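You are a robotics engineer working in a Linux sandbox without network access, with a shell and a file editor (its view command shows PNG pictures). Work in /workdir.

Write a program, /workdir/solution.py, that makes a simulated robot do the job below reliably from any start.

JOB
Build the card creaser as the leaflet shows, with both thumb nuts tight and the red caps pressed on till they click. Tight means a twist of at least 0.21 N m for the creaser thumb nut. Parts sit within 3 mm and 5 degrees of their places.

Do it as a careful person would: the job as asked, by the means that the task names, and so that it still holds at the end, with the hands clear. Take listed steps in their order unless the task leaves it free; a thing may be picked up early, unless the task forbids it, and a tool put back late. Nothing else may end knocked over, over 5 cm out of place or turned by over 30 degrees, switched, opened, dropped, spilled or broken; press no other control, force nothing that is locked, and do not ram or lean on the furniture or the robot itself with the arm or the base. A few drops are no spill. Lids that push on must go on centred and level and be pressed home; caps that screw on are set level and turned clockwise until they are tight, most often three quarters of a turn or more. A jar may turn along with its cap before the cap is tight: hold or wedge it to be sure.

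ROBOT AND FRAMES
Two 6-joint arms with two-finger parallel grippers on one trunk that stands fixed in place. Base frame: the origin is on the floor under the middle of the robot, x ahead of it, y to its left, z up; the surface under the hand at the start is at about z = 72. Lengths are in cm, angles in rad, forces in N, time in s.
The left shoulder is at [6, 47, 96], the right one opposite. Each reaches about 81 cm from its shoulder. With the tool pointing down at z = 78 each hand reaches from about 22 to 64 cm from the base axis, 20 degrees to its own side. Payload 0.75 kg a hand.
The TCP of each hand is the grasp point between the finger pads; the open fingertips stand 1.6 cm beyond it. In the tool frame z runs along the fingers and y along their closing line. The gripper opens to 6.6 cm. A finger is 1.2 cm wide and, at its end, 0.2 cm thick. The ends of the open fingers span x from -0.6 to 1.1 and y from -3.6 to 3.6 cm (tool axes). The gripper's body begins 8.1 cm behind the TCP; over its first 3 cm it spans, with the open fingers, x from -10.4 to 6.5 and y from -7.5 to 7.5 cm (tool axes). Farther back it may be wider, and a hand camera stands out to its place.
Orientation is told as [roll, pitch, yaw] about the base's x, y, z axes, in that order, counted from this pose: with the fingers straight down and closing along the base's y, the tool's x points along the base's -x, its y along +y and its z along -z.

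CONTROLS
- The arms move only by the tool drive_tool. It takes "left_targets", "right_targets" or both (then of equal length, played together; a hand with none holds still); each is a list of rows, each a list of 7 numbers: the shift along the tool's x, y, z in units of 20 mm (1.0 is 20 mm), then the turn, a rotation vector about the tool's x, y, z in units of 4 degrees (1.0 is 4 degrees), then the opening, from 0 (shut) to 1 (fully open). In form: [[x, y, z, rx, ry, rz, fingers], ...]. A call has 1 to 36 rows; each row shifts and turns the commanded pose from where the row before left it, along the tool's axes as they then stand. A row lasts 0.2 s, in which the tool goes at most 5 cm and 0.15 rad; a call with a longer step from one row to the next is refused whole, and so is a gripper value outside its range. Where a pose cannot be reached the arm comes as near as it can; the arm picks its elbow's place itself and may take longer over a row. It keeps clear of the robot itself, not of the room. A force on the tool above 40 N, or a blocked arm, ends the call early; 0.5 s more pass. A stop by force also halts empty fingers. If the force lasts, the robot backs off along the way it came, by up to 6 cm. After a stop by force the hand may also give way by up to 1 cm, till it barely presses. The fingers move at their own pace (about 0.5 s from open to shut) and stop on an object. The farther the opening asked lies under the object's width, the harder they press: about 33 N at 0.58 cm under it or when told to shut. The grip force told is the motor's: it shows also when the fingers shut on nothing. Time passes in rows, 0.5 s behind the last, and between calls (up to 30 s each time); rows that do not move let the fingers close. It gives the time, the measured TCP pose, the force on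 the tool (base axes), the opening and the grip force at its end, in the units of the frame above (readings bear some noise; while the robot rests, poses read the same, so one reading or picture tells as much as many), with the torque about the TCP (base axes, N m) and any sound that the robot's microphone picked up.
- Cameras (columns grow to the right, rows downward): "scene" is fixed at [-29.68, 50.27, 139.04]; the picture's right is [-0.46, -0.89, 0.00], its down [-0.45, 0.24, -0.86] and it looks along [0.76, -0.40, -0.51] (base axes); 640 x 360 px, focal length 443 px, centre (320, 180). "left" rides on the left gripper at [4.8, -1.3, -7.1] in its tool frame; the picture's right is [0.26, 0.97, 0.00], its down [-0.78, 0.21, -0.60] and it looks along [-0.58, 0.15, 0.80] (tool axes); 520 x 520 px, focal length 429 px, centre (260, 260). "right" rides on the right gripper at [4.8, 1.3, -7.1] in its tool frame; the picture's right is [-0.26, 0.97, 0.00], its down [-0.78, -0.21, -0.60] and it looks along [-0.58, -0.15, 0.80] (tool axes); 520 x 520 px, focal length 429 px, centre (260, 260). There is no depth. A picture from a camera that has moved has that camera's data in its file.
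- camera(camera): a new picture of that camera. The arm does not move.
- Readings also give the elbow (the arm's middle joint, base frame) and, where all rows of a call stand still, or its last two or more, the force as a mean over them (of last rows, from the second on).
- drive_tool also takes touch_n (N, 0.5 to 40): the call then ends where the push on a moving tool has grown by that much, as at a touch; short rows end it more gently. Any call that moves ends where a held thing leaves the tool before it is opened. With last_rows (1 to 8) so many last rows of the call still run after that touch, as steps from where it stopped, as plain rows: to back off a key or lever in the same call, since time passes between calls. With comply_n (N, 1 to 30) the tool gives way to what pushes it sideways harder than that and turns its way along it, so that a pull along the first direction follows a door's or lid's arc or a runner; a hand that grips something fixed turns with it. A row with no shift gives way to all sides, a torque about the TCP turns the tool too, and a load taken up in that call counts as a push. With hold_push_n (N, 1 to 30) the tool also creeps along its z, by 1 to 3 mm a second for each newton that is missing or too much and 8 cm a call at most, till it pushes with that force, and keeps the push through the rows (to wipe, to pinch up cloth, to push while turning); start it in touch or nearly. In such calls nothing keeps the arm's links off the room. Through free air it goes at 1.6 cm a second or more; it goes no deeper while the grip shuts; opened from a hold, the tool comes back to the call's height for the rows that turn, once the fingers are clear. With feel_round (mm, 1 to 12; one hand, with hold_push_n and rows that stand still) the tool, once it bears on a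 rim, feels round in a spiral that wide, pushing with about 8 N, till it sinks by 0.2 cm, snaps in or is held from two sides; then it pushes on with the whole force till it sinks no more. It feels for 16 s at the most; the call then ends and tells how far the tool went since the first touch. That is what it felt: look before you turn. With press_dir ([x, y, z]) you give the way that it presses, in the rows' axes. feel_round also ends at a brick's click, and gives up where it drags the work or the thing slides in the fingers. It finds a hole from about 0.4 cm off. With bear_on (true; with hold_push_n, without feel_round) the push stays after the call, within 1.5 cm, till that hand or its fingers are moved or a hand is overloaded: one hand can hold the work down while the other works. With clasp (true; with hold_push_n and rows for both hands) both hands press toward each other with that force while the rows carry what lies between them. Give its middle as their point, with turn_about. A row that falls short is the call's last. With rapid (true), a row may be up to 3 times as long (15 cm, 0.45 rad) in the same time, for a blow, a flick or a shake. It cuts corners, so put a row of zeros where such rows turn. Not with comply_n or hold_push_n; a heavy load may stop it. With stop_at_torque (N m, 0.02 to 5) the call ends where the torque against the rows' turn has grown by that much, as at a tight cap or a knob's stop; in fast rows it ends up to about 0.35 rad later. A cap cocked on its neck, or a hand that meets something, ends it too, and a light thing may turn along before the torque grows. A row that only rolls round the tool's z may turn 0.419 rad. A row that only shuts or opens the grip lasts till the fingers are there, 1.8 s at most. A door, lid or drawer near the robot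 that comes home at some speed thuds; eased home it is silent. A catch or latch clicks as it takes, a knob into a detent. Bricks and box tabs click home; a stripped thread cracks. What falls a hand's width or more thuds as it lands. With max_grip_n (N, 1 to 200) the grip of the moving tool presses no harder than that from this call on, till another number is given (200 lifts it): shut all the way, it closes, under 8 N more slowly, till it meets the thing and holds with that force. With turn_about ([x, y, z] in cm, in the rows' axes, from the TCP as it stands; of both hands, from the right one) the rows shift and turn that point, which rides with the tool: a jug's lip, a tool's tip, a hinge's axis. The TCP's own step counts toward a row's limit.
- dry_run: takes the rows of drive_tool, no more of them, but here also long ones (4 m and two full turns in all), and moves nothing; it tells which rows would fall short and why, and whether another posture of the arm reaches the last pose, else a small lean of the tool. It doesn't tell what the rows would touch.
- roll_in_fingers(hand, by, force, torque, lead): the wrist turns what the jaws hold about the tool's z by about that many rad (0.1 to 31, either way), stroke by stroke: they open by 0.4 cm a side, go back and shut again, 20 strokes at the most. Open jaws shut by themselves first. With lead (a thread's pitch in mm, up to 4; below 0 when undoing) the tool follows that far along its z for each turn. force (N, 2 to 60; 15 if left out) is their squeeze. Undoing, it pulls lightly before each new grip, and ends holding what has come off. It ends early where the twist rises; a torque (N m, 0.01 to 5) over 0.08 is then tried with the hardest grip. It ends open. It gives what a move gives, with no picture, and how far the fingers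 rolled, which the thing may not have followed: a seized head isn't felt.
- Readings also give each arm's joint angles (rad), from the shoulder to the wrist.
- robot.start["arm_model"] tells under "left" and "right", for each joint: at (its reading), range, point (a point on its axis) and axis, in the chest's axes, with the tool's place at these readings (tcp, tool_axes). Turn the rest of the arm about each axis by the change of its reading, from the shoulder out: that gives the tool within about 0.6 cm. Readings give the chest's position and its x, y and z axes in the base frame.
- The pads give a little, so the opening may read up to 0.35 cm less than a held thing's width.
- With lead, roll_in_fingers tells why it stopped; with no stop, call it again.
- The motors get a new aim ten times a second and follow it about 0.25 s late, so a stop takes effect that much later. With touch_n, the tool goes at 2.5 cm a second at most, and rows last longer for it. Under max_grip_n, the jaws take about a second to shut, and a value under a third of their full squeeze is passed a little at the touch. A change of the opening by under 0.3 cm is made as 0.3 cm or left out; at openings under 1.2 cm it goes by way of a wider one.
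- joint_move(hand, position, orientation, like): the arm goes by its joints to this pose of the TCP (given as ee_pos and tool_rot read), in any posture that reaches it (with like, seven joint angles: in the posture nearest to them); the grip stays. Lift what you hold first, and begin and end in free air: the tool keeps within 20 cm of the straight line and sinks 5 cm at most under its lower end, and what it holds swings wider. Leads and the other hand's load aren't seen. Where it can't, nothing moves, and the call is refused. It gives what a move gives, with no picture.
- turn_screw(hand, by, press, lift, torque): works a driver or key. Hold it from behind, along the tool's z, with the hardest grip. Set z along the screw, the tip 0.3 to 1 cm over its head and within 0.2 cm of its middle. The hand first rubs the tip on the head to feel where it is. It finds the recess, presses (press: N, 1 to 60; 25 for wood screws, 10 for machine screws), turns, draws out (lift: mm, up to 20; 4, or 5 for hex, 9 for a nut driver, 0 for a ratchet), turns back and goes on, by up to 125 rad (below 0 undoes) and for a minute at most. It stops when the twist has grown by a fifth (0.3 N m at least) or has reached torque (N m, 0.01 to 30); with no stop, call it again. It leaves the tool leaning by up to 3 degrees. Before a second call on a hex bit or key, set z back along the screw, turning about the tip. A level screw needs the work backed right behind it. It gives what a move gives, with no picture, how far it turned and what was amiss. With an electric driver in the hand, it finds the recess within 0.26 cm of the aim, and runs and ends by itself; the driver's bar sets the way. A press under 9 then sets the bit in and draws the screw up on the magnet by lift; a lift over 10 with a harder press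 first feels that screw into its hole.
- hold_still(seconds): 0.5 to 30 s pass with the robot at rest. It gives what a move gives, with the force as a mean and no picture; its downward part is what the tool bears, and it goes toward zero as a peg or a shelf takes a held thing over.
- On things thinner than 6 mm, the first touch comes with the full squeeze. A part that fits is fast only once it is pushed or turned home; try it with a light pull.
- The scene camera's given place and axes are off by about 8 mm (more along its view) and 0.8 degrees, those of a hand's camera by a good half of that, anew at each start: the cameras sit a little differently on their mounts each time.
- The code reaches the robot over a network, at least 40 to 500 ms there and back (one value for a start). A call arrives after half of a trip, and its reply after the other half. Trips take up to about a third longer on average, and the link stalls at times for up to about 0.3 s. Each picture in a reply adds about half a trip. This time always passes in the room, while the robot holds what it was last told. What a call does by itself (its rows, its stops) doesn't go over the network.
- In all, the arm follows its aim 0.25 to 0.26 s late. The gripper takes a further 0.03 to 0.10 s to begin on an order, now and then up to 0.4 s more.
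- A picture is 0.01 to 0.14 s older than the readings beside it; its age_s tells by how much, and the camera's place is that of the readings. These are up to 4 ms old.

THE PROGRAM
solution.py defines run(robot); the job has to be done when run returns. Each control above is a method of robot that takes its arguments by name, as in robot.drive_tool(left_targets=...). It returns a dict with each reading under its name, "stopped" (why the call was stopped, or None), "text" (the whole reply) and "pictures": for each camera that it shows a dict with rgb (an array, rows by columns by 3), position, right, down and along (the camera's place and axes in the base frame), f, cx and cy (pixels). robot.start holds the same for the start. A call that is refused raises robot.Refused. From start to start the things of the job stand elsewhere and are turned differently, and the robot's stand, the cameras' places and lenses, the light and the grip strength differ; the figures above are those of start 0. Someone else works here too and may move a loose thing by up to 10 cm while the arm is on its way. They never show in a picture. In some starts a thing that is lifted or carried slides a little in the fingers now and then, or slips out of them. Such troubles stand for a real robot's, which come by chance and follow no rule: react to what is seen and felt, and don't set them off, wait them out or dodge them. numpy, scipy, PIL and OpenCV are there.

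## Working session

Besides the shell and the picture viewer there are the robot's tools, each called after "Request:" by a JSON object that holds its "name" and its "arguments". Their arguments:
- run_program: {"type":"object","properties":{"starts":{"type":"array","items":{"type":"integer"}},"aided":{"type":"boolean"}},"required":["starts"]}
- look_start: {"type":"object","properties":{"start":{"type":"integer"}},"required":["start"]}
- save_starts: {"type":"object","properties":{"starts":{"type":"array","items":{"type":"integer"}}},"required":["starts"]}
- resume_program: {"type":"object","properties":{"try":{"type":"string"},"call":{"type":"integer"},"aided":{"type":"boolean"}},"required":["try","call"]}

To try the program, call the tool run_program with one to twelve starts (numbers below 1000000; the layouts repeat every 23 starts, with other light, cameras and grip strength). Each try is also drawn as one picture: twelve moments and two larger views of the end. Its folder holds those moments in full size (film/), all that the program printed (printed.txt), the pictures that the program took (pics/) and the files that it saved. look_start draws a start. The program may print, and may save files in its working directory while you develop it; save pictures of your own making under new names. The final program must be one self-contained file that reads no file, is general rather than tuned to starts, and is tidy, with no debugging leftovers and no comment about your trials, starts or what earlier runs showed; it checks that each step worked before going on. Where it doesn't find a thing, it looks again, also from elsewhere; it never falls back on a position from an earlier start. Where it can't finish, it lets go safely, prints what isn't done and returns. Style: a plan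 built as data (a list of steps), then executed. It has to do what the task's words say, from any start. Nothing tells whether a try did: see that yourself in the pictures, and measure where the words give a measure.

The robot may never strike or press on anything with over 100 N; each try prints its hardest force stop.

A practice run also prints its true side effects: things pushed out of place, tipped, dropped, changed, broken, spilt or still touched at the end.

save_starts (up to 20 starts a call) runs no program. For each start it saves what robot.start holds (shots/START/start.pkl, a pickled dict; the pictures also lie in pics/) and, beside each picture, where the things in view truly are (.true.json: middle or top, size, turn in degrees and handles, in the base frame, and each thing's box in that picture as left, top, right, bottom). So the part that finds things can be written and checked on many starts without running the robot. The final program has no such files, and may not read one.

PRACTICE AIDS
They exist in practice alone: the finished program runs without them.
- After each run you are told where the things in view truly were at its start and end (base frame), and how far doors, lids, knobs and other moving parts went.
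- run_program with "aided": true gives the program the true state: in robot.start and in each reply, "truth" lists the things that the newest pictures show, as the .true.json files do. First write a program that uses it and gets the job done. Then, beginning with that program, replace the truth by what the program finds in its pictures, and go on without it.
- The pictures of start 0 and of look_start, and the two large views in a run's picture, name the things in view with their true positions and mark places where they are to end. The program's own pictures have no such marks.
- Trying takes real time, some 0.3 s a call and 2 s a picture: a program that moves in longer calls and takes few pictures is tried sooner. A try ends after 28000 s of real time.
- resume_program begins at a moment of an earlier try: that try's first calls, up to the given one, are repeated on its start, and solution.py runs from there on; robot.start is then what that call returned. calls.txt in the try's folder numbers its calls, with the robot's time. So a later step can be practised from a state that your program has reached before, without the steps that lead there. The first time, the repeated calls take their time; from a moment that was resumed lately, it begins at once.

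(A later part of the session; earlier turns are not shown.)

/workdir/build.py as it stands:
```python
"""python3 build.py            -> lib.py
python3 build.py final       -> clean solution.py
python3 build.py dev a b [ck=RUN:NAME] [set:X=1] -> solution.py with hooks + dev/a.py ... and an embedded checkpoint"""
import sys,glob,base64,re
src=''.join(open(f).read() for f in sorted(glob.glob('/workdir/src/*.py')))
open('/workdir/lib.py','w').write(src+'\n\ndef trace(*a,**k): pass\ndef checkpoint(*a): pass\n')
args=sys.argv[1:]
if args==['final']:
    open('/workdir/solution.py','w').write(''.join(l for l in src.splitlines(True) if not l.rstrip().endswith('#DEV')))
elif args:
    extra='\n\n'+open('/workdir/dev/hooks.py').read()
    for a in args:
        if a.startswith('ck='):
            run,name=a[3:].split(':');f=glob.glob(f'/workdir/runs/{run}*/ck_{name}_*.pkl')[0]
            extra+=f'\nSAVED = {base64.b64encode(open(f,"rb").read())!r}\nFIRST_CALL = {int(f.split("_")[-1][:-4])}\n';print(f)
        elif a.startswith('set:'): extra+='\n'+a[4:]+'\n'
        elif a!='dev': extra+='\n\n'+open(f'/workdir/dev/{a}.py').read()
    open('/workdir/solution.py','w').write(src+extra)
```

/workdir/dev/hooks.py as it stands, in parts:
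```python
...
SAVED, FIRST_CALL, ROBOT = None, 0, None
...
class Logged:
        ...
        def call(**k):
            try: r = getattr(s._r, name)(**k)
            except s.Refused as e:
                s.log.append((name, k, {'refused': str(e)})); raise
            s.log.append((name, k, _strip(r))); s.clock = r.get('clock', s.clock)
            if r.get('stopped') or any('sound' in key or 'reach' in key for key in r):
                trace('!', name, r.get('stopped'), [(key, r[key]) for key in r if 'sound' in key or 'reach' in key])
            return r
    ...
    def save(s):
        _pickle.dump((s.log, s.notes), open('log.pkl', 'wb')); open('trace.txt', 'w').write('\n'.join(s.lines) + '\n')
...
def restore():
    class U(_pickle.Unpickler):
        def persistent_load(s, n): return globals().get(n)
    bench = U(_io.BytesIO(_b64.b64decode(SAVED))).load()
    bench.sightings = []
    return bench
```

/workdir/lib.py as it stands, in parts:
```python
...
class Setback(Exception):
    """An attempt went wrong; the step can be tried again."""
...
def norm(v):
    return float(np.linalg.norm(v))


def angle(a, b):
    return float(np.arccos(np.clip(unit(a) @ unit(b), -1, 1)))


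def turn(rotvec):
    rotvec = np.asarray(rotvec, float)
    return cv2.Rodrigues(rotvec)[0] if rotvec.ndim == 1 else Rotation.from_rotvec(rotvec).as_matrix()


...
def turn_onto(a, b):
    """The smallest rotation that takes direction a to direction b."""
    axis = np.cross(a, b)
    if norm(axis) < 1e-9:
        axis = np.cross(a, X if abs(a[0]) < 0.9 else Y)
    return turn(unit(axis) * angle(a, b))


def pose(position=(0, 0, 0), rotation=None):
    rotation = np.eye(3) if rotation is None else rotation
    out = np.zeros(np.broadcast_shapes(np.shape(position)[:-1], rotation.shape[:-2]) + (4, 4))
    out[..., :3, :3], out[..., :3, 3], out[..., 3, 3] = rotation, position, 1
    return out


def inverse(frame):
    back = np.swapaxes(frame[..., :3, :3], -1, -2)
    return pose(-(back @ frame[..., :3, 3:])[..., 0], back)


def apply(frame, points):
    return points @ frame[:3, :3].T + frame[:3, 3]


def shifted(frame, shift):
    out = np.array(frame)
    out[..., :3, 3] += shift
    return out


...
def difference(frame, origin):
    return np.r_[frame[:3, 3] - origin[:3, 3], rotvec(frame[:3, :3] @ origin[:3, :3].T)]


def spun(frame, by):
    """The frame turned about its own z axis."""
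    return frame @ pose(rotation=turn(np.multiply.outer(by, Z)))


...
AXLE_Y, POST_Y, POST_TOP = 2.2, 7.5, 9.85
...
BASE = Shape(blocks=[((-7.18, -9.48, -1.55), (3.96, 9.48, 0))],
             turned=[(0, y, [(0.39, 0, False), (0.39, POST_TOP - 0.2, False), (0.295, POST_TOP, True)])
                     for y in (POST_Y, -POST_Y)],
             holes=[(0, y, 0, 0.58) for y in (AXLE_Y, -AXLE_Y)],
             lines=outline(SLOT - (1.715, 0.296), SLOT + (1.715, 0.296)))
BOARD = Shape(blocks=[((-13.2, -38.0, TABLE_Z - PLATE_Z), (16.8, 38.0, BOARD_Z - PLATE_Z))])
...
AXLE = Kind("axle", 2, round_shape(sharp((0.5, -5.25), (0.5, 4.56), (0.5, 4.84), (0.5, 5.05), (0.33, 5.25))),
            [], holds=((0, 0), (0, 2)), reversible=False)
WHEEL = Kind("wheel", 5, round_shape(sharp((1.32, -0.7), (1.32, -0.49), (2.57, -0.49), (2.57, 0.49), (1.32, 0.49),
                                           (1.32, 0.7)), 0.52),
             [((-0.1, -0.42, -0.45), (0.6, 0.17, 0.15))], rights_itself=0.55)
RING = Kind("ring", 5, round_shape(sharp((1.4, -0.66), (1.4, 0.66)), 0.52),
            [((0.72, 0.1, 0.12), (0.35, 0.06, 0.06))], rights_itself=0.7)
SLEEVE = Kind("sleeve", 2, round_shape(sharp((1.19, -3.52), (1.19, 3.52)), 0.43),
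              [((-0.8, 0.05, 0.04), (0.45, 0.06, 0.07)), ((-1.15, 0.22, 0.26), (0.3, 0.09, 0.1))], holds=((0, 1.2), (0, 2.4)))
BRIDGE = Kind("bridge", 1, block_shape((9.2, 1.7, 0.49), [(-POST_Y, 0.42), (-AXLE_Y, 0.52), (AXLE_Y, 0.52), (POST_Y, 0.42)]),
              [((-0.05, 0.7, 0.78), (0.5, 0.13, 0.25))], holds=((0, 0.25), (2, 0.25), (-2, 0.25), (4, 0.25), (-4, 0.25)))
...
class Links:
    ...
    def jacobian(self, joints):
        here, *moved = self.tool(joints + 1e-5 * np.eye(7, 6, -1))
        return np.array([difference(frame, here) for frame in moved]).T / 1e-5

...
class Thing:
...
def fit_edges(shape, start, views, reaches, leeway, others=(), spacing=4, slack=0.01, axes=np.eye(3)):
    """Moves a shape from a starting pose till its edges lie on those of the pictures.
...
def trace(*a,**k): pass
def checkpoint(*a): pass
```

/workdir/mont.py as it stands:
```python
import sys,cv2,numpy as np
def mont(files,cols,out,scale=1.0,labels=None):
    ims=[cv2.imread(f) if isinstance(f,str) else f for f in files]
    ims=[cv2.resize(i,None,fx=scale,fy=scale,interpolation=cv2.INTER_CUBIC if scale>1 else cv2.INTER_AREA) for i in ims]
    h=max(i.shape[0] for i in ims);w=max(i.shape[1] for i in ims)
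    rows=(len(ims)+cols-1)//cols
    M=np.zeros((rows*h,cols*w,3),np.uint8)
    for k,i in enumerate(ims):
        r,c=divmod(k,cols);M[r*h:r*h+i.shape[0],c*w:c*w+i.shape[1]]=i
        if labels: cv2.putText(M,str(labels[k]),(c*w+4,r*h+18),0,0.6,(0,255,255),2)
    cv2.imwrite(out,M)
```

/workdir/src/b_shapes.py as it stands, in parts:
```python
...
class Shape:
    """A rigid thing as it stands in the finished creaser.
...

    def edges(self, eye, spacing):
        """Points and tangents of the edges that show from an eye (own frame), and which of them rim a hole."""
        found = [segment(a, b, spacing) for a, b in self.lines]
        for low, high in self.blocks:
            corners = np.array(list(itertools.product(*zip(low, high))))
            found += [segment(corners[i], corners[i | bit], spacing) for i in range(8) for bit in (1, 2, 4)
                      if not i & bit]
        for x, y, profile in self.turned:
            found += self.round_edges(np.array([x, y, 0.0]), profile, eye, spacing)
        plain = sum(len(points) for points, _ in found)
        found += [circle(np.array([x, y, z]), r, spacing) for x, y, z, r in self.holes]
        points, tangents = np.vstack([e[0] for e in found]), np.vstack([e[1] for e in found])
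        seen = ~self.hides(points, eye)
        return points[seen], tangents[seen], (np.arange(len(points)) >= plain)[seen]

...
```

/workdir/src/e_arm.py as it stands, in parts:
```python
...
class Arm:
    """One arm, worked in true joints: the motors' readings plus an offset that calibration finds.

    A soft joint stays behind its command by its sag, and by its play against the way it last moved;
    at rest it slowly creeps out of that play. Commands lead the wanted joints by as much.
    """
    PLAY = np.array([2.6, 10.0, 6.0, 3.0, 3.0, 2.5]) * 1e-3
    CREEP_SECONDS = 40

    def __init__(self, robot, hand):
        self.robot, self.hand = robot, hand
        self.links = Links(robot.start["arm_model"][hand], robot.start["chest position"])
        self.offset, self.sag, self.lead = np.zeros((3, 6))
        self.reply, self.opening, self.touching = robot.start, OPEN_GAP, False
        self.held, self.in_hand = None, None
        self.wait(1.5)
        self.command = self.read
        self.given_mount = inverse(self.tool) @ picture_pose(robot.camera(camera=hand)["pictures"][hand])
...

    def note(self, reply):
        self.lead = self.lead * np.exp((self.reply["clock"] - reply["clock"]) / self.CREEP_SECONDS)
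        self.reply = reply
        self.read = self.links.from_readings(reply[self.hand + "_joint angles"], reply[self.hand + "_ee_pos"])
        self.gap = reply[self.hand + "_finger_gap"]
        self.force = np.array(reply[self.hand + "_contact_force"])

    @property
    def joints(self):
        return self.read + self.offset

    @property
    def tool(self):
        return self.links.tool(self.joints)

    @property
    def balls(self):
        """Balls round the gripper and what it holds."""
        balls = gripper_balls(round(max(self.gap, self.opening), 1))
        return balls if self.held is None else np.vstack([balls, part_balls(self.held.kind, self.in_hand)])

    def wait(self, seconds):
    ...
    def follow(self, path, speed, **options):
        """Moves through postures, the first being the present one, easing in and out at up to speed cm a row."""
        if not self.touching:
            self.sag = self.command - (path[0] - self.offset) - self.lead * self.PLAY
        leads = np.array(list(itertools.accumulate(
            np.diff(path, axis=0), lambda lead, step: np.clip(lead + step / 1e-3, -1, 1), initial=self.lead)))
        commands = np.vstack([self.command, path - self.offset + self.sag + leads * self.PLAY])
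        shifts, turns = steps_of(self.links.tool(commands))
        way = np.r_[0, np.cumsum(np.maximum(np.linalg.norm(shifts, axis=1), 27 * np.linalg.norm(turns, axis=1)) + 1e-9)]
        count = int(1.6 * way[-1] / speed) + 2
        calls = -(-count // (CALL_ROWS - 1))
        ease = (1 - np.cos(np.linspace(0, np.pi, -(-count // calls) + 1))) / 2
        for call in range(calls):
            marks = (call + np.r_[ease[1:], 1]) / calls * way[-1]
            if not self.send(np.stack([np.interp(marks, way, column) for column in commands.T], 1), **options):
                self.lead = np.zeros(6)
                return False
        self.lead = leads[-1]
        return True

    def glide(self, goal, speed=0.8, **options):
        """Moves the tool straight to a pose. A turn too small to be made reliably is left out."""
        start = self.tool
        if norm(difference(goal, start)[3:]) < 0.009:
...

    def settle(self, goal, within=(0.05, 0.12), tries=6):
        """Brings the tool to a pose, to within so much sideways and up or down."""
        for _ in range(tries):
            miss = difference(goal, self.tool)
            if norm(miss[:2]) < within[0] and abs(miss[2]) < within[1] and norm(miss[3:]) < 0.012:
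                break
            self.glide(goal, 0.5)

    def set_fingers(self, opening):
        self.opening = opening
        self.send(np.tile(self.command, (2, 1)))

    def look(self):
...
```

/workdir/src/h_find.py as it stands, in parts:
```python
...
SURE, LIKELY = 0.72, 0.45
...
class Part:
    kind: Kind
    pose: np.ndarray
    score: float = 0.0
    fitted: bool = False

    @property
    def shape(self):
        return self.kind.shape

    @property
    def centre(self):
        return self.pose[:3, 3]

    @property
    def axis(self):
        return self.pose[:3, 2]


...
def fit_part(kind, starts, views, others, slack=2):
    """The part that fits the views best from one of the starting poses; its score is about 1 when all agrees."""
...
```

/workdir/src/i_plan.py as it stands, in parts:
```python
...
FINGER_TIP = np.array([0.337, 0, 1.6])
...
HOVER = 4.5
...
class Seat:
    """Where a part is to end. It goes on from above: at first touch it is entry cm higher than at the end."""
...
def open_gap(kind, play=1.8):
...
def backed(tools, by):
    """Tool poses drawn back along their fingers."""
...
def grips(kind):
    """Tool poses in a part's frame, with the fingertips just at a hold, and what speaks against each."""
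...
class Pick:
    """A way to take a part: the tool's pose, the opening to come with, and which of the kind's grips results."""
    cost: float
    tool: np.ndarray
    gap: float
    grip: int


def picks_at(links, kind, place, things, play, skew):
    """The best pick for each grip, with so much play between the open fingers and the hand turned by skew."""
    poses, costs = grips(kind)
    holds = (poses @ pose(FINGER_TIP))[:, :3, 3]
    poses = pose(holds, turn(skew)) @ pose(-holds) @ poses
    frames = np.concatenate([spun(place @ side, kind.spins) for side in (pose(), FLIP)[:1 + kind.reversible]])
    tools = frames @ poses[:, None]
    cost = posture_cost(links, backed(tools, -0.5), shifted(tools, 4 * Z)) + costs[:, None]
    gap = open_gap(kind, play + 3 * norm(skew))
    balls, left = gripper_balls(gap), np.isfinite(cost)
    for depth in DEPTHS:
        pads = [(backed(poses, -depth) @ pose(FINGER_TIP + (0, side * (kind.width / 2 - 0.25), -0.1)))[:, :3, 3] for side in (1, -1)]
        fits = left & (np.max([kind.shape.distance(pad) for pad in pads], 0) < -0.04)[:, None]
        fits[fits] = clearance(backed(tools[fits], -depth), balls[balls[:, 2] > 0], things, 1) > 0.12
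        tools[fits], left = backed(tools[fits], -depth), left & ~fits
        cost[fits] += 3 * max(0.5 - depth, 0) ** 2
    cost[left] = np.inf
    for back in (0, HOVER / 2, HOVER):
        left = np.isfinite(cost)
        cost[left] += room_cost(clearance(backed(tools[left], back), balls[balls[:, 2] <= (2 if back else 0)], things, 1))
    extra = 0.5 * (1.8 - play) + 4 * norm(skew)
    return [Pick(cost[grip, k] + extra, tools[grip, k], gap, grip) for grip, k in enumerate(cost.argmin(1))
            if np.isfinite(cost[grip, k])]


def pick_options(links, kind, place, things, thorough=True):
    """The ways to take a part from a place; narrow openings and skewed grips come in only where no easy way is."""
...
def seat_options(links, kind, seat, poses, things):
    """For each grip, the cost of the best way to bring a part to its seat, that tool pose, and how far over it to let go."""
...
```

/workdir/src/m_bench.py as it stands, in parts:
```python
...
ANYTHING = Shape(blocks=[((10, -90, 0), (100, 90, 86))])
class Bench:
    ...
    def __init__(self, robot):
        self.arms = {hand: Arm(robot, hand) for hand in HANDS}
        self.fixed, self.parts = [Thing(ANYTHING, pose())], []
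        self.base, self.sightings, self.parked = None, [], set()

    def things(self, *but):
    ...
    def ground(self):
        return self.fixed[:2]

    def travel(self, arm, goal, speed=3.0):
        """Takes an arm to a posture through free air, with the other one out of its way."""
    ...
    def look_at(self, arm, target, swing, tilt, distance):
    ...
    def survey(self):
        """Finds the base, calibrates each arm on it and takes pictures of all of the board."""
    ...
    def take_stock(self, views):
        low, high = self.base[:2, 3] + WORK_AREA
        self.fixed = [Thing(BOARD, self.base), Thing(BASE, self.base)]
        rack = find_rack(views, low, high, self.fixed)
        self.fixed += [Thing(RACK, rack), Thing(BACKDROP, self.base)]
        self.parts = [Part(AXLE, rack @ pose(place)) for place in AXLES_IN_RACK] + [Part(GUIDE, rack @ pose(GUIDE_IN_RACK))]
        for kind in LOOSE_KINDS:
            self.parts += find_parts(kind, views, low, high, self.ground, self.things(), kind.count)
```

```bash
cd /workdir
python3 - <<'E'
p='/workdir/src/e_arm.py';s=open(p).read()
s=s.replace('''    PLAY = np.array([2.6, 10.0, 6.0, 3.0, 3.0, 2.5]) * 1e-3
    CREEP_SECONDS = 40
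''','''    CREEP_SECONDS = 40
    FINE_JOINTS = [1, 3, 4]
''')
s=s.replace('''    @property
    def balls(self):''','''    @property
    def play(self):
        reach = norm((self.tool[:3, 3] - self.links.shoulder)[:2])
        return np.array([3.0, 0.23 * reach, 6.0, 2.2, 2.6, 2.5]) * 1e-3

    @property
    def balls(self):''')
s=s.replace("self.PLAY","self.play")
a=s.index("    def settle");b=s.index("    def set_fingers")
s=s[:a]+'''    def nudge(self, position, speed=0.3):
        """A short move by the shoulder's lift and the wrist alone, which is steadier than one by all joints."""
        change = np.zeros(6)
        change[self.FINE_JOINTS] = np.linalg.solve(self.links.jacobian(self.joints)[:3, self.FINE_JOINTS], position - self.tool[:3, 3])
        return self.follow(np.linspace(self.joints, self.joints + change, 8), speed)

    def settle(self, goal, within=(0.08, 0.12), tries=4):
        """Brings the tool to a pose, to within so much sideways and up or down."""
        for _ in range(tries):
            miss = difference(goal, self.tool)
            if norm(miss[:2]) > 0.4 or abs(miss[2]) > 1 or norm(miss[3:]) > 0.025:
                self.glide(goal, 0.5)
            elif norm(miss[:2]) > within[0] or abs(miss[2]) > within[1]:
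                self.nudge(goal[:3, 3])

'''+s[b:]
open(p,'w').write(s)

p='/workdir/src/b_shapes.py';s=open(p).read()
s=s.replace('''    def edges(self''','''    def joined(self, other, place):
        """This shape with another one standing upright at a place on it."""
        x, y, z = place[:3, 3]
        blocks = [np.sort(apply(place, np.array(block)), 0) for block in other.blocks]
        turned = [(x, y, [(r, z + height, is_sharp) for r, height, is_sharp in profile]) for _, _, profile in other.turned]
        return Shape(self.turned + turned, self.blocks + blocks, self.holes, self.lines)

    def edges(self''')
open(p,'w').write(s)

p='/workdir/src/h_find.py';s=open(p).read()
s=s.replace("    fitted: bool = False\n","")
open(p,'w').write(s)

p='/workdir/src/i_plan.py';s=open(p).read()
s=s.replace('''    """A way to take a part: the tool's pose, the opening to come with, and which of the kind's grips results."""
    cost: float
    tool: np.ndarray
''','''    """A way to take a part: the tool's pose, the opening to come with, and which of the kind's grips results.

    frame is the part's pose, spun or flipped to suit that grip.
    """
    cost: float
    tool: np.ndarray
    frame: np.ndarray
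''')
s=s.replace("Pick(cost[grip, k] + extra, tools[grip, k], gap, grip)","Pick(cost[grip, k] + extra, tools[grip, k], frames[k], gap, grip)")
open(p,'w').write(s)

p='/workdir/src/m_bench.py';s=open(p).read()
s=s.replace('''        self.fixed, self.parts = [Thing(ANYTHING, pose())], []
''','''        self.fixed, self.parts, self.creaser = [Thing(ANYTHING, pose())], [], None
''')
s=s.replace('''        self.fixed = [Thing(BOARD, self.base), Thing(BASE, self.base)]
''','''        self.creaser = Thing(BASE, self.base)
        self.fixed = [Thing(BOARD, self.base), self.creaser]
''')
s=s.replace("        return self.fixed[:2]","        return [self.fixed[0], Thing(BASE, self.creaser.pose)]")
open(p,'w').write(s)
E
cat > src/n_handle.py <<'E'


# ---------------------------------------------------------------- taking parts

FINE = (6, 4, 3, 2, 1.5, 1, 1)


class Handler(Bench):
    """Takes parts up and puts them down."""

    def choose(self, kind, seat, parts):
        """The easiest way to take one of the parts so that it can go to the seat: cost, arm, part and pick."""
        options = []
        for arm in self.arms.values():
            onward = seat_options(arm.links, kind, seat, backed(grips(kind)[0], -0.6), self.things(*parts))[0]
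            for part in parts:
                options += [(pick.cost + onward[pick.grip], arm, part, pick)
                            for pick in pick_options(arm.links, kind, part.pose, self.things(part))]
        return min(options, key=lambda option: option[0], default=(np.inf, None, None, None))

    def examine(self, part, views, slack):
        found = fit_part(part.kind, [part.pose], views, self.things(part), slack)
        trace("examine", part.kind.name, found.score, difference(found.pose, part.pose), shape=part.shape, pose=found.pose, start=part.pose)  #DEV
        part.pose, part.score = found.pose, found.score
        if part.score < LIKELY:
            raise Setback(f"the {part.kind.name} isn't where it was")

    def take(self, arm, part, pick):
        """Comes down on a part, looking as it goes; grips it and lifts it."""
        part.pose, arm.opening = pick.frame, pick.gap
        reach, hold = part.centre - arm.links.shoulder, apply(inverse(pick.frame) @ pick.tool, FINGER_TIP)
        swing = np.arctan2(reach[0] * pick.tool[0, 1] + reach[1] * pick.tool[1, 1], reach[0] * pick.tool[1, 1] - reach[1] * pick.tool[0, 1])

        def aim():
            return shifted(pick.tool, apply(part.pose, hold) - apply(pick.frame, hold))

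        views = [self.look_at(arm, part.centre, -np.degrees(swing), 0, 21)]
        self.examine(part, views, 0.01)
        self.travel(arm, arm.links.joints(backed(aim(), HOVER)), 2.0)
        views.append(arm.look())
        self.examine(part, views, (3, 0.01))
        arm.glide(backed(aim(), 0.7))
        arm.settle(aim(), (0.12, 0.1))
        trace("at pick", difference(arm.tool, aim()), arm.force)  #DEV
        arm.held, arm.in_hand = part, inverse(arm.tool) @ part.pose
        arm.set_fingers(0)
        trace("gripped", arm.gap, arm.reply[arm.hand + "_finger_force"], difference(arm.tool, aim()))  #DEV
        arm.glide(shifted(arm.tool, 4 * Z), 0.6)
        self.measure_held(arm, arm.look())

    def measure_held(self, arm, view):
        start = view.tool @ arm.in_hand
        fit = fit_edges(arm.held.shape, start, [view], (14, 10, 8) + FINE, (0.3, 0.1, 0.3, 0.04, 0.15, 0.04), axes=view.tool[:3, :3])
        trace("held", arm.gap, fit.support, fit.count, difference(inverse(view.tool) @ fit.pose, arm.in_hand), shape=arm.held.shape, pose=fit.pose, start=start)  #DEV
        arm.in_hand, arm.held.pose = inverse(view.tool) @ fit.pose, fit.pose
        if abs(arm.gap - arm.held.kind.width + 0.1) > 0.4:
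            raise Setback(f"the {arm.held.kind.name} isn't held as it should be")

    def seat_tool(self, arm, seat):
        cost, tools, drop = seat_options(arm.links, arm.held.kind, seat, inverse(arm.in_hand)[None], self.things(arm.held))
        trace("seat", cost[0], drop[0], np.degrees(angle(tools[0][:3, 2], -Z)))  #DEV
        if not np.isfinite(cost[0]):
            raise Setback(f"the {arm.held.kind.name} can't go in as it is held")
        return tools[0], drop[0]

    def let_go(self, arm, rise):
        part, arm.held = arm.held, None
        part.pose = arm.tool @ arm.in_hand
        arm.set_fingers(open_gap(part.kind, 0.8))
        arm.touching = False
        arm.glide(shifted(arm.tool, rise * Z), 1.2)
E
cat > src/p_build.py <<'E'


# ---------------------------------------------------------------- fitting parts

AXLE_MIDDLE, LAYER = 3.9, 1.4
AXLE_TOP = AXLE_MIDDLE + AXLE.height / 2
SEARCH = [0 * X] * 2 + [radius * turn(2.4 * k * Z) @ X for k, radius in enumerate(np.linspace(0.08, 0.25, 10))]


@dataclass
class Step:
    """A part, its place in the base's frame, and the height at which its foot meets its hole, axle or post."""
    name: str
    kind: Kind
    place: np.ndarray
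    meets: float

    def seat(self, base):
        return Seat(base @ self.place, self.meets + self.kind.height / 2 - self.place[2, 3])


class Builder(Handler):
    def sight_creaser(self, arm, view):
        """The creaser's pose as this arm makes it out from here."""
        fit = fit_edges(self.creaser.shape, self.creaser.pose, [view], (10, 8) + FINE, (0.2, 0.2, 0.06, 0.003, 0.003, 0.01),
                        self.things(self.creaser, self.fixed[0]))
        trace("creaser", fit.support, fit.count, difference(fit.pose, self.creaser.pose), shape=self.creaser.shape, pose=fit.pose)  #DEV
        return fit.pose

    def line_up(self, arm, step):
        """Looks at the held part and the creaser; gives the tool's pose with the part in its place."""
        view = arm.look()
        self.measure_held(arm, view)
        place, held = step.seat(self.sight_creaser(arm, view)).pose, arm.held.pose
        if step.kind.shape.turned:
            place = pose(place[:3, 3], turn_onto(held[:3, 2], place[:3, 2]) @ held[:3, :3])
        elif place[:3, 0] @ held[:3, 0] < 0:
            place = spun(place, np.pi)
        return place @ inverse(arm.in_hand)

    def enter(self, arm, step):
        """Starts the held part on its hole, axle or post with light pushes; gives the tool's pose with the part home."""
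        entry = step.seat(self.creaser.pose).entry
        for k, offset in enumerate(SEARCH):
            if k % 3 == 0:
                home = self.line_up(arm, step)
            aim = shifted(home, offset + entry * Z)
            if k == 0:
                arm.glide(shifted(aim, 0.8 * Z))
            arm.settle(shifted(aim, 0.3 * Z), (0.07, 0.17))
            above = difference(arm.tool, aim)[:3]  #DEV
            arm.touching = True
            arm.nudge(aim[:3, 3] - 0.7 * Z, 0.2)
            trace("push", k, above, difference(arm.tool, shifted(home, entry * Z)), arm.force)  #DEV
            if arm.tool[2, 3] < aim[2, 3] - 0.35:
                return home
            arm.nudge(aim[:3, 3] + 0.5 * Z)
            arm.touching = False
        raise Setback(f"the {step.kind.name} didn't go on")

    def lower(self, arm, home, drop):
        goal = shifted(home, (*(arm.tool - home)[:2, 3] / 2, drop + 0.25 * bool(drop) - 0.1))
        arm.glide(goal, 0.6)
        trace("lowered", difference(arm.tool, goal), arm.force)  #DEV

    def check(self, arm, step, part):
        view = arm.look()
        base = self.sight_creaser(arm, view)
        fit = fit_edges(part.shape, base @ step.place, [view], (8,) + FINE, (0.1, 0.1, 0.3, 0.03, 0.03, 0.03), [Thing(self.creaser.shape, base)])
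        trace("check", fit.support, fit.count, difference(fit.pose, base @ step.place), shape=part.shape, pose=fit.pose)  #DEV

    def carry_out(self, step):
        seat = step.seat(self.creaser.pose)
        cost, arm, part, pick = self.choose(step.kind, seat, [part for part in self.parts if part.kind is step.kind])
        trace("==", step.name, cost, arm and arm.hand, pick and np.degrees(angle(pick.tool[:3, 2], -Z)))  #DEV
        if not np.isfinite(cost):
            raise Setback(f"no {step.kind.name} can be taken so that it can go in")
        self.take(arm, part, pick)
        tool, drop = self.seat_tool(arm, seat)
        self.travel(arm, arm.links.joints(shifted(tool, (seat.entry + 2.5) * Z)), 2.5)
        home = self.enter(arm, step)
        self.lower(arm, home, drop)
        self.let_go(arm, home[2, 3] + max(seat.entry + 2.5, 6) - arm.tool[2, 3])
        part.pose = seat.pose
        self.check(arm, step, part)
        self.parts.remove(part)
        self.creaser.shape = self.creaser.shape.joined(part.shape, step.place)


def leaflet():
    """The steps of the job, in the leaflet's order."""
    sides, across = (("left", 1), ("right", -1)), turn(np.pi / 2 * Z)
    steps = [Step(f"{name} axle", AXLE, pose((0, side * AXLE_Y, AXLE_MIDDLE)), 0) for name, side in sides]
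    for layer in range(5):
        steps += [Step(f"{kind.name} of layer {layer + 1}", kind, pose((0, side * (-1) ** layer * AXLE_Y, (layer + 0.5) * LAYER)), AXLE_TOP)
                  for kind, side in ((RING, -1), (WHEEL, 1))]
    steps += [Step(f"{name} sleeve", SLEEVE, pose((0, side * POST_Y, SLEEVE.height / 2)), POST_TOP) for name, side in sides]
    steps += [Step("bridge", BRIDGE, pose((0, 0, 7.6), across), POST_TOP)]
    return steps
E
cat > dev/x5.py <<'E'
def run(robot):
    robot = Logged(robot)
    try:
        if SAVED: b = restore()
        else:
            b = Builder(robot); b.take_stock(b.survey()); b.done = 0
        for k, step in list(enumerate(leaflet()))[b.done:STOP]:
            checkpoint(b, k)
            b.carry_out(step); b.done = k + 1
        checkpoint(b, b.done)
    except Setback as e:
        print('setback at', b.done, e); trace('setback', e)
    except Exception:
        _tb.print_exc(limit=-3)
    finally:
        robot.save()
STOP = 99
E
python3 build.py dev x5 set:STOP=6
```

```text
(no output)
```

Request:
{"name": "run_program", "arguments": {"starts": [7,22,4], "aided": true}}

```text
start 7: the program ran to its end; ended at 218 s after 111 calls; force stops 0; side effects: none; picture: runs/026_start7/film.png
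truly, at the start (base frame, cm): steel axle middle [51.0, -21.5, 79.0], turned -90.0 degrees; steel axle middle [51.0, -27.5, 79.0], turned -90.0 degrees; creasing wheel middle [48.4, 25.3, 73.9], turned 92.0 degrees; spacer ring middle [54.4, 23.3, 73.9], turned 107.0 degrees; creasing wheel middle [34.0, 26.1, 73.9], turned 93.0 degrees; spacer ring middle [26.7, 17.2, 73.4], turned 80.0 degrees; creasing wheel middle [41.9, 12.1, 73.9], turned -10.0 degrees; spacer ring middle [29.3, 1.3, 73.9], turned 39.0 degrees; creasing wheel middle [41.5, 30.0, 73.9], turned -90.0 degrees; spacer ring middle [56.4, -9.5, 73.9], turned -64.0 degrees; creasing wheel middle [41.5, 21.5, 73.9], turned -90.0 degrees; spacer ring middle [55.3, 17.9, 73.9], turned 155.0 degrees; post sleeve middle [28.9, -9.4, 76.8], turned -30.0 degrees; post sleeve middle [28.0, -26.1, 76.8], turned -166.0 degrees; bridge plate middle [55.9, 1.1, 73.7], turned 140.0 degrees; feed guide middle [51.0, -34.0, 77.8], turned -90.0 degrees
truly, at the end (base frame, cm): steel axle middle [51.0, -21.5, 79.0], turned -90.0 degrees; steel axle middle [40.5, -0.8, 78.9], turned -81.0 degrees; creasing wheel middle [48.4, 25.3, 73.9], turned 92.0 degrees; spacer ring middle [54.4, 23.3, 73.9], turned 107.0 degrees; creasing wheel middle [34.0, 26.1, 73.9], turned 93.0 degrees; spacer ring middle [26.7, 17.2, 73.4], turned 80.0 degrees; creasing wheel middle [41.9, 12.1, 73.9], turned -10.0 degrees; spacer ring middle [29.3, 1.3, 73.9], turned 39.0 degrees; creasing wheel middle [41.5, 30.0, 73.9], turned -90.0 degrees; spacer ring middle [56.4, -9.5, 73.9], turned -64.0 degrees; creasing wheel middle [41.5, 21.5, 73.9], turned -90.0 degrees; spacer ring middle [55.3, 17.9, 73.9], turned 155.0 degrees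; post sleeve middle [28.9, -9.4, 76.8], turned -30.0 degrees; post sleeve middle [28.0, -26.1, 76.8], turned -166.0 degrees; bridge plate middle [55.9, 1.1, 73.7], turned 140.0 degrees; feed guide middle [51.0, -34.0, 77.8], turned -90.0 degrees
setback at 1 the right arm found no free way

start 22: the program ran to its end; ended at 507 s after 234 calls; force stops 0; side effects: red box tape was pushed out of place; picture: runs/026_start22/film.png
truly, at the start (base frame, cm): steel axle middle [51.0, -16.5, 79.0], turned -90.0 degrees; steel axle middle [51.0, -22.5, 79.0], turned -90.0 degrees; creasing wheel middle [29.7, 36.8, 73.9], turned 139.0 degrees; spacer ring middle [43.1, 40.8, 73.4], turned 16.0 degrees; creasing wheel middle [28.5, 26.4, 73.9], turned 165.0 degrees; spacer ring middle [56.2, 31.8, 73.9], turned -44.0 degrees; creasing wheel middle [58.1, 9.1, 73.7], turned -157.0 degrees; spacer ring middle [41.3, 28.4, 73.9], turned -122.0 degrees; creasing wheel middle [47.7, 27.4, 73.9], turned -91.0 degrees; spacer ring middle [55.7, 19.8, 73.9], turned 102.0 degrees; creasing wheel middle [28.5, 12.5, 73.9], turned 94.0 degrees; spacer ring middle [26.6, 4.5, 73.4], turned -129.0 degrees; post sleeve middle [44.8, -17.6, 76.8], turned -106.0 degrees; post sleeve middle [56.9, -4.3, 76.8], turned 19.0 degrees; bridge plate middle [51.5, 1.0, 73.7], turned -90.0 degrees; feed guide middle [51.0, -29.0, 77.8], turned -90.0 degrees
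truly, at the end (base frame, cm): steel axle middle [40.3, 4.2, 79.0], turned -57.0 degrees; creasing wheel middle [29.7, 36.8, 73.9], turned 139.0 degrees; creasing wheel middle [28.5, 26.4, 73.9], turned 165.0 degrees; spacer ring middle [56.2, 31.8, 73.9], turned -44.0 degrees; creasing wheel middle [58.1, 9.1, 73.7], turned -157.0 degrees; creasing wheel middle [47.8, 27.5, 73.9], turned -87.0 degrees; spacer ring middle [26.6, 4.5, 73.4], turned -129.0 degrees; post sleeve middle [44.8, -17.6, 76.8], turned -106.0 degrees; post sleeve middle [56.9, -4.3, 76.8], turned 19.0 degrees; bridge plate middle [51.5, 1.0, 73.7], turned -90.0 degrees; feed guide middle [50.9, -29.1, 77.8], turned -90.0 degrees; creaser thumb nut middle [28.8, -23.3, 74.0], turned 164.0 degrees; creaser thumb nut middle [30.0, -34.0, 74.0], turned -92.0 degrees; axle cap middle [42.9, -23.6, 74.1], turned 113.0 degrees; axle cap middle [43.0, -12.5, 74.1], turned -158.0 degrees; red carton top front flap middle [67.9, 24.5, 90.2], turned to -75.7 degrees (shut 90.0, open 0.0)
truly, parts that move: red carton top front flap turns from 90 (shut) to 0 (open) degrees: -75.7 at the start, -75.7 to -75.7 on the way, -75.7 at the end
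setback at 5 the wheel isn't held as it should be

start 4: the program ran to its end; ended at 502 s after 241 calls; force stops 0; side effects: red box tape was pushed out of place; picture: runs/026_start4/film.png
truly, at the start (base frame, cm): steel axle middle [46.0, -16.5, 79.0], turned -90.0 degrees; steel axle middle [46.0, -22.5, 79.0], turned -90.0 degrees; creasing wheel middle [23.4, 35.6, 73.9], turned 120.0 degrees; spacer ring middle [47.7, 14.1, 73.9], turned -143.0 degrees; creasing wheel middle [28.0, 26.5, 73.9], turned -90.0 degrees; spacer ring middle [53.3, 5.6, 73.4], turned -176.0 degrees; creasing wheel middle [47.1, 29.2, 73.9], turned 168.0 degrees; spacer ring middle [36.7, 28.1, 73.9], turned 174.0 degrees; creasing wheel middle [53.7, 21.7, 73.5], turned 164.0 degrees; spacer ring middle [52.2, -0.3, 73.9], turned -86.0 degrees; creasing wheel middle [36.9, 18.2, 73.9], turned 71.0 degrees; spacer ring middle [36.3, 36.5, 73.9], turned 146.0 degrees; post sleeve middle [23.7, 3.8, 76.8], turned 53.0 degrees; post sleeve middle [39.1, -30.0, 76.8], turned 47.0 degrees; bridge plate middle [46.5, 1.0, 73.7], turned -90.0 degrees; feed guide middle [46.0, -29.0, 77.8], turned -90.0 degrees
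truly, at the end (base frame, cm): steel axle middle [35.6, 0.0, 79.0], turned -32.0 degrees; steel axle middle [35.5, 4.2, 78.9], turned -74.0 degrees; creasing wheel middle [23.4, 35.6, 73.9], turned 120.0 degrees; spacer ring middle [35.5, 4.2, 77.1], turned -173.0 degrees; spacer ring middle [53.3, 5.6, 73.4], turned -176.0 degrees; creasing wheel middle [35.6, -0.1, 77.1], turned 124.0 degrees; creasing wheel middle [53.7, 21.7, 73.5], turned 164.0 degrees; spacer ring middle [52.2, -0.3, 73.9], turned -86.0 degrees; creasing wheel middle [35.5, 4.2, 75.7], turned 58.0 degrees; post sleeve middle [23.7, 3.8, 76.8], turned 53.0 degrees; post sleeve middle [39.1, -30.0, 76.8], turned 47.0 degrees; bridge plate middle [46.5, 1.0, 73.7], turned -90.0 degrees; feed guide middle [45.8, -29.2, 77.8], turned -89.0 degrees; creaser thumb nut middle [36.8, -13.0, 74.0], turned -36.0 degrees; creaser thumb nut middle [34.7, -22.9, 74.0], turned 35.0 degrees; axle cap middle [55.7, -6.8, 72.9], turned -24.0 degrees
```

```bash
cd /workdir; cat > tr.sh <<'E'
#!/bin/bash
# compact trace
sed -E 's/np.float64//g; s/\[ +/[/g; s/ +\]/]/g; s/ +/ /g; s/-0\. /0 /g; s/-0\.\]/0]/g; s/0\. /0 /g; s/0\.\]/0]/g; s/([ \[-])0\.([0-9])/\1.\2/g' "$@"
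E
chmod +x tr.sh; ./tr.sh runs/026_start7/trace.txt
```

```text
81 154s == left axle .07 right 10.35
85 170s examine axle .72 [.28 -.06 -.05 .01 -.03 0]
88 174s examine axle .75 [-.09 -.11 .04 -.01 .03 0]
93 184s at pick [.01 .07 .03 .01 0 0] [3.3 .7 -2.5]
94 186s gripped .90 24.00 [.03 .07 .07 .01 0 0]
97 190s held .90 .57 245 [.12 .02 .11 -.02 -.01 0]
97 190s seat .03 .00 9.99
100 198s held .90 .53 248 [-.06 -.01 .1 0 .02 0]
100 198s creaser .88 171 [.14 -.07 .02 0 0 0]
106 211s push 0 [.01 .05 .54] [.02 .1 -.6 -.01 0 .01] [-2.6 -4.1 13.7]
107 212s lowered [.15 .26 .38 0 0 0] [1.4 2.7 14.7]
111 218s creaser .95 130 [.18 -.07 -.01 0 0 0]
111 218s check .81 231 [-.02 .09 .1 0 -.01 0]
111 218s == right axle .01 right .54
111 218s setback the right arm found no free way
```

```bash
cd /workdir; ./tr.sh runs/026_start22/trace.txt; python3 tv.py 026_start7 85 88 97 100 111
```

```text
81 161s == left axle .26 right 19.90
85 178s examine axle .82 [.39 .02 -.12 .02 -.05 0]
88 182s examine axle .76 [-.09 -.06 -.07 -.02 .06 0]
90 187s at pick [.05 .09 -.01 0 -.01 0] [-3.7 -1.4 1.3]
91 189s gripped .89 33.10 [.06 .19 -.01 .01 -.01 0]
94 194s held .89 .83 226 [.15 .04 -.17 .01 0 0]
94 194s seat .16 .00 21.00
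97 202s held .89 .85 223 [.01 0 -.01 0 0 0]
97 202s creaser .93 242 [.02 -.13 -.01 0 0 0]
100 209s push 0 [-.03 .05 .2] [-.05 .02 -.58 0 -.01 0] [-1.1 -1. 1.4]
101 211s lowered [-.05 .03 .16 0 -.01 0] [-2.3 -3.3 3.4]
105 217s creaser .98 202 [.03 -.09 -.01 0 0 0]
105 217s check .85 205 [.05 .08 .02 0 0 0]
105 217s == right axle .08 right 9.90
108 223s examine axle .83 [.34 -.01 -.1 .02 -.06 0]
111 228s examine axle .80 [-.15 -.08 -.03 -.01 .04 0]
116 238s at pick [.08 .03 -.04 .01 -.01 0] [5.8 3. -2.1]
117 240s gripped .89 33.20 [.07 .03 .01 .01 -.01 0]
120 244s held .89 .81 218 [.09 -.03 .03 -.01 .02 0]
120 244s seat .48 .00 11.06
123 250s held .89 .79 216 [0 0 0 0 0 0]
123 250s creaser .84 230 [.02 -.07 -.04 0 0 0]
129 266s push 0 [-.03 -.09 .23] [0 .15 -.21 0 -.01 0] [-1.7 -3.1 5.2]
131 276s push 1 [.01 .01 .44] [-.07 .11 -.54 0 -.02 .01] [-3.9 -4.1 1.4]
132 278s lowered [.16 .22 .39 .01 -.01 0] [-7.1 -7.9 .9]
136 284s creaser .86 220 [-.01 -.1 .01 0 0 0]
136 284s check .79 208 [.05 .09 0 .01 0 0]
136 284s == ring of layer 1 1.35 left 9.39
140 298s examine ring .91 [.14 -.18 -.1 .01 -.01 0]
143 303s examine ring .93 [-.07 -.02 .09 -.02 .01 0]
147 313s at pick [-.05 -.07 0 0 0 -.01] [-3.7 -.7 -3.8]
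148 314s gripped 2.62 33.20 [-.01 -.16 .05 0 -.01 -.01]
151 319s held 2.62 .71 145 [-.05 -.08 -.08 .01 .04 0]
151 319s seat 1.17 2.02 12.12
154 326s held 2.62 .64 145 [-.01 .01 .01 0 -.01 0]
154 326s creaser .85 275 [-.11 -.08 .01 0 0 0]
158 335s push 0 [-.03 -.02 .25] [.03 .07 -.72 .01 0 0] [-2.2 3.2 .4]
159 340s lowered [.13 .02 .21 0 0 0] [1.5 -.3 1.5]
163 346s creaser .86 362 [-.09 -.05 .03 0 0 0]
163 346s check .90 40 [-.01 .01 .09 -.01 .01 0]
163 346s == wheel of layer 1 1.08 left .44
166 354s examine wheel .73 [.08 .05 .05 .01 0 0]
169 358s examine wheel .69 [-.03 -.05 0 0 0 0]
171 363s at pick [-.05 -.01 -.01 0 .01 .01] [-2.4 3.6 3.3]
172 365s gripped 5.09 32.70 [0 -.14 -.03 0 0 .01]
175 370s held 5.09 .56 410 [-.04 -.03 0 .01 -.02 0]
175 370s seat .83 1.01 .78
179 382s held 5.09 .55 410 [.01 -.03 0 -.01 0 0]
179 382s creaser .93 82 [.09 -.02 .03 0 0 0]
185 396s push 0 [-.03 -.04 .24] [-.06 .09 -.82 .02 0 0] [-4.9 7. 0]
186 401s lowered [.17 -.13 .32 0 0 -.01] [-.3 -1.1 1.9]
190 408s creaser .68 401 [.12 -.01 .06 0 0 0]
190 408s check .77 170 [.06 0 .01 .01 -.01 0]
190 408s == ring of layer 2 .56 left 1.14
193 417s examine ring .96 [.03 -.1 -.07 -.02 .01 0]
196 422s examine ring .84 [-.03 -.03 .05 0 .02 0]
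198 427s at pick [-.01 .02 -.02 0 0 0] [-3. 2.4 2.5]
199 428s gripped 2.69 33.20 [.25 .04 -.04 0 -.01 0]
202 434s held 2.69 .69 155 [.08 0 -.07 .01 .02 0]
202 434s seat .55 1.08 3.06
205 440s held 2.69 .77 156 [.02 0 0 -.03 -.05 0]
205 440s creaser .66 392 [-.01 -.07 .04 0 0 -.01]
210 451s push 0 [.02 -.05 .35] [.25 -.31 .07 -.01 0 0] [-4.8 5.6 6.8]
216 470s push 1 [-.06 .03 .36] [-.06 -.05 -.41 0 .01 0] [-2.7 2.7 .9]
217 475s lowered [-.15 .03 .15 0 0 0] [.4 -.1 1.4]
221 482s creaser .66 706 [-.03 -.07 .01 0 0 0]
221 482s check .88 89 [-.16 .05 .07 0 .01 0]
221 482s == wheel of layer 2 .67 left 9.66
224 489s examine wheel .83 [.06 -.11 -.04 -.01 0 0]
227 493s examine wheel .69 [-.03 -.05 .02 0 .01 0]
230 500s at pick [0 -.02 -.06 0 .01 -.01] [-5.1 2.5 1.3]
231 502s gripped 5.04 33.20 [.05 .04 -.06 .01 0 -.01]
232 505s ! drive_tool stopped in row 12 (left hand): the held thing left the tool; the commanded pose is now the measured one []
234 506s held .00 .09 187 [-.32 0 0 0 -.07 0]
234 506s setback the wheel isn't held as it should be
```

View /workdir/runs/026_start22/film.png

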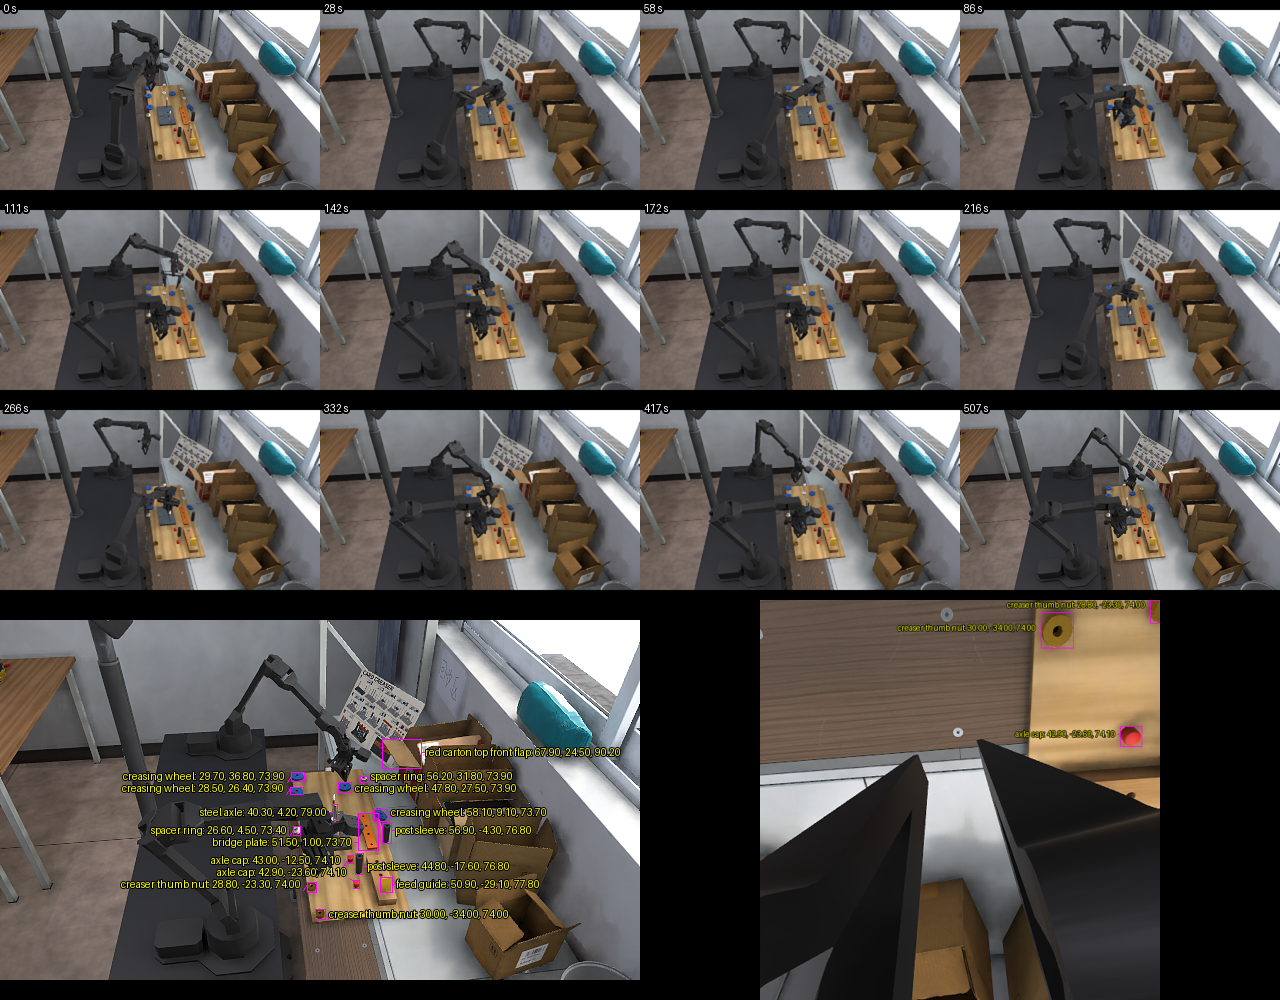

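View /workdir/v/a.png

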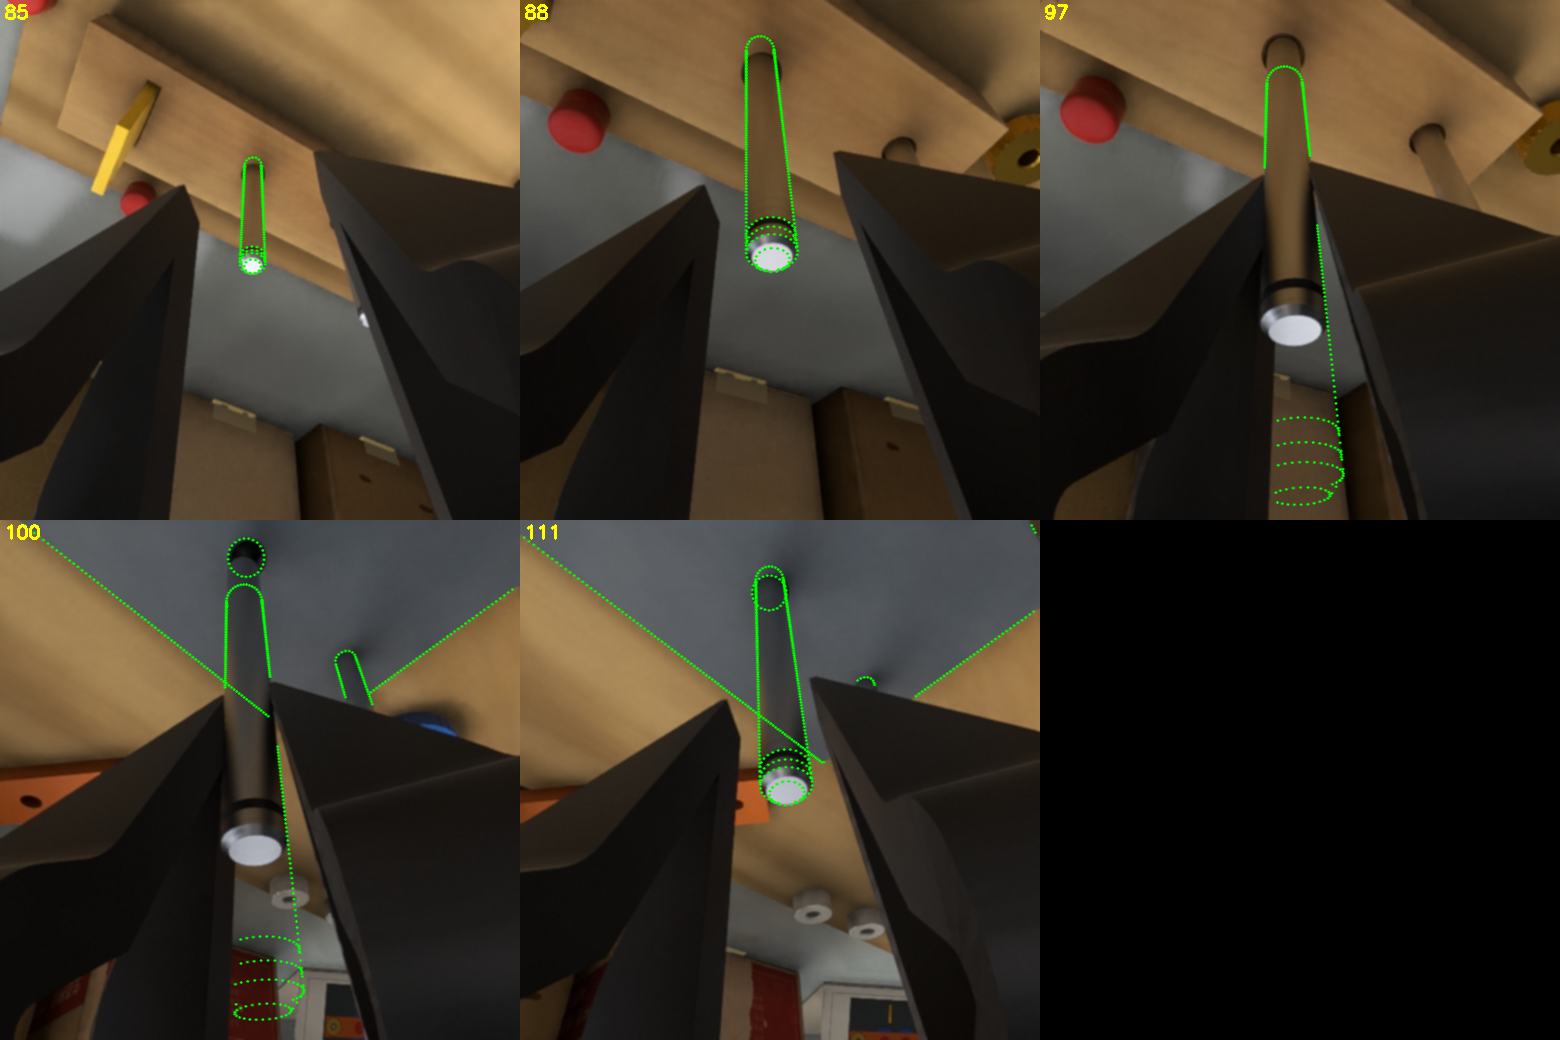

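```bash
cd /workdir; ls runs/026_start22/film; python3 - <<'E'
import cv2,glob,numpy as np
from mont import mont
out=[]
for s in (22,4):
    f=sorted(glob.glob(f'runs/026_start{s}/film/*.png'));ims=[cv2.imread(x) for x in f];print([i.shape for i in ims][:2])
    a=ims[0].astype(int)
    out+=[ims[0],ims[11],np.clip(np.abs(ims[11]-a)*5,0,255).astype(np.uint8)]
mont(out,3,'v/b.png',1)
E
python3 tv.py 026_start22 143 151 154 169 175 179 186 205 221
```

```text
00_0s.png
01_28s.png
02_58s.png
03_86s.png
04_111s.png
05_142s.png
06_172s.png
07_216s.png
08_266s.png
09_332s.png
10_417s.png
11_507s.png
[(400, 640, 3), (400, 640, 3)]
[(400, 640, 3), (400, 640, 3)]
```

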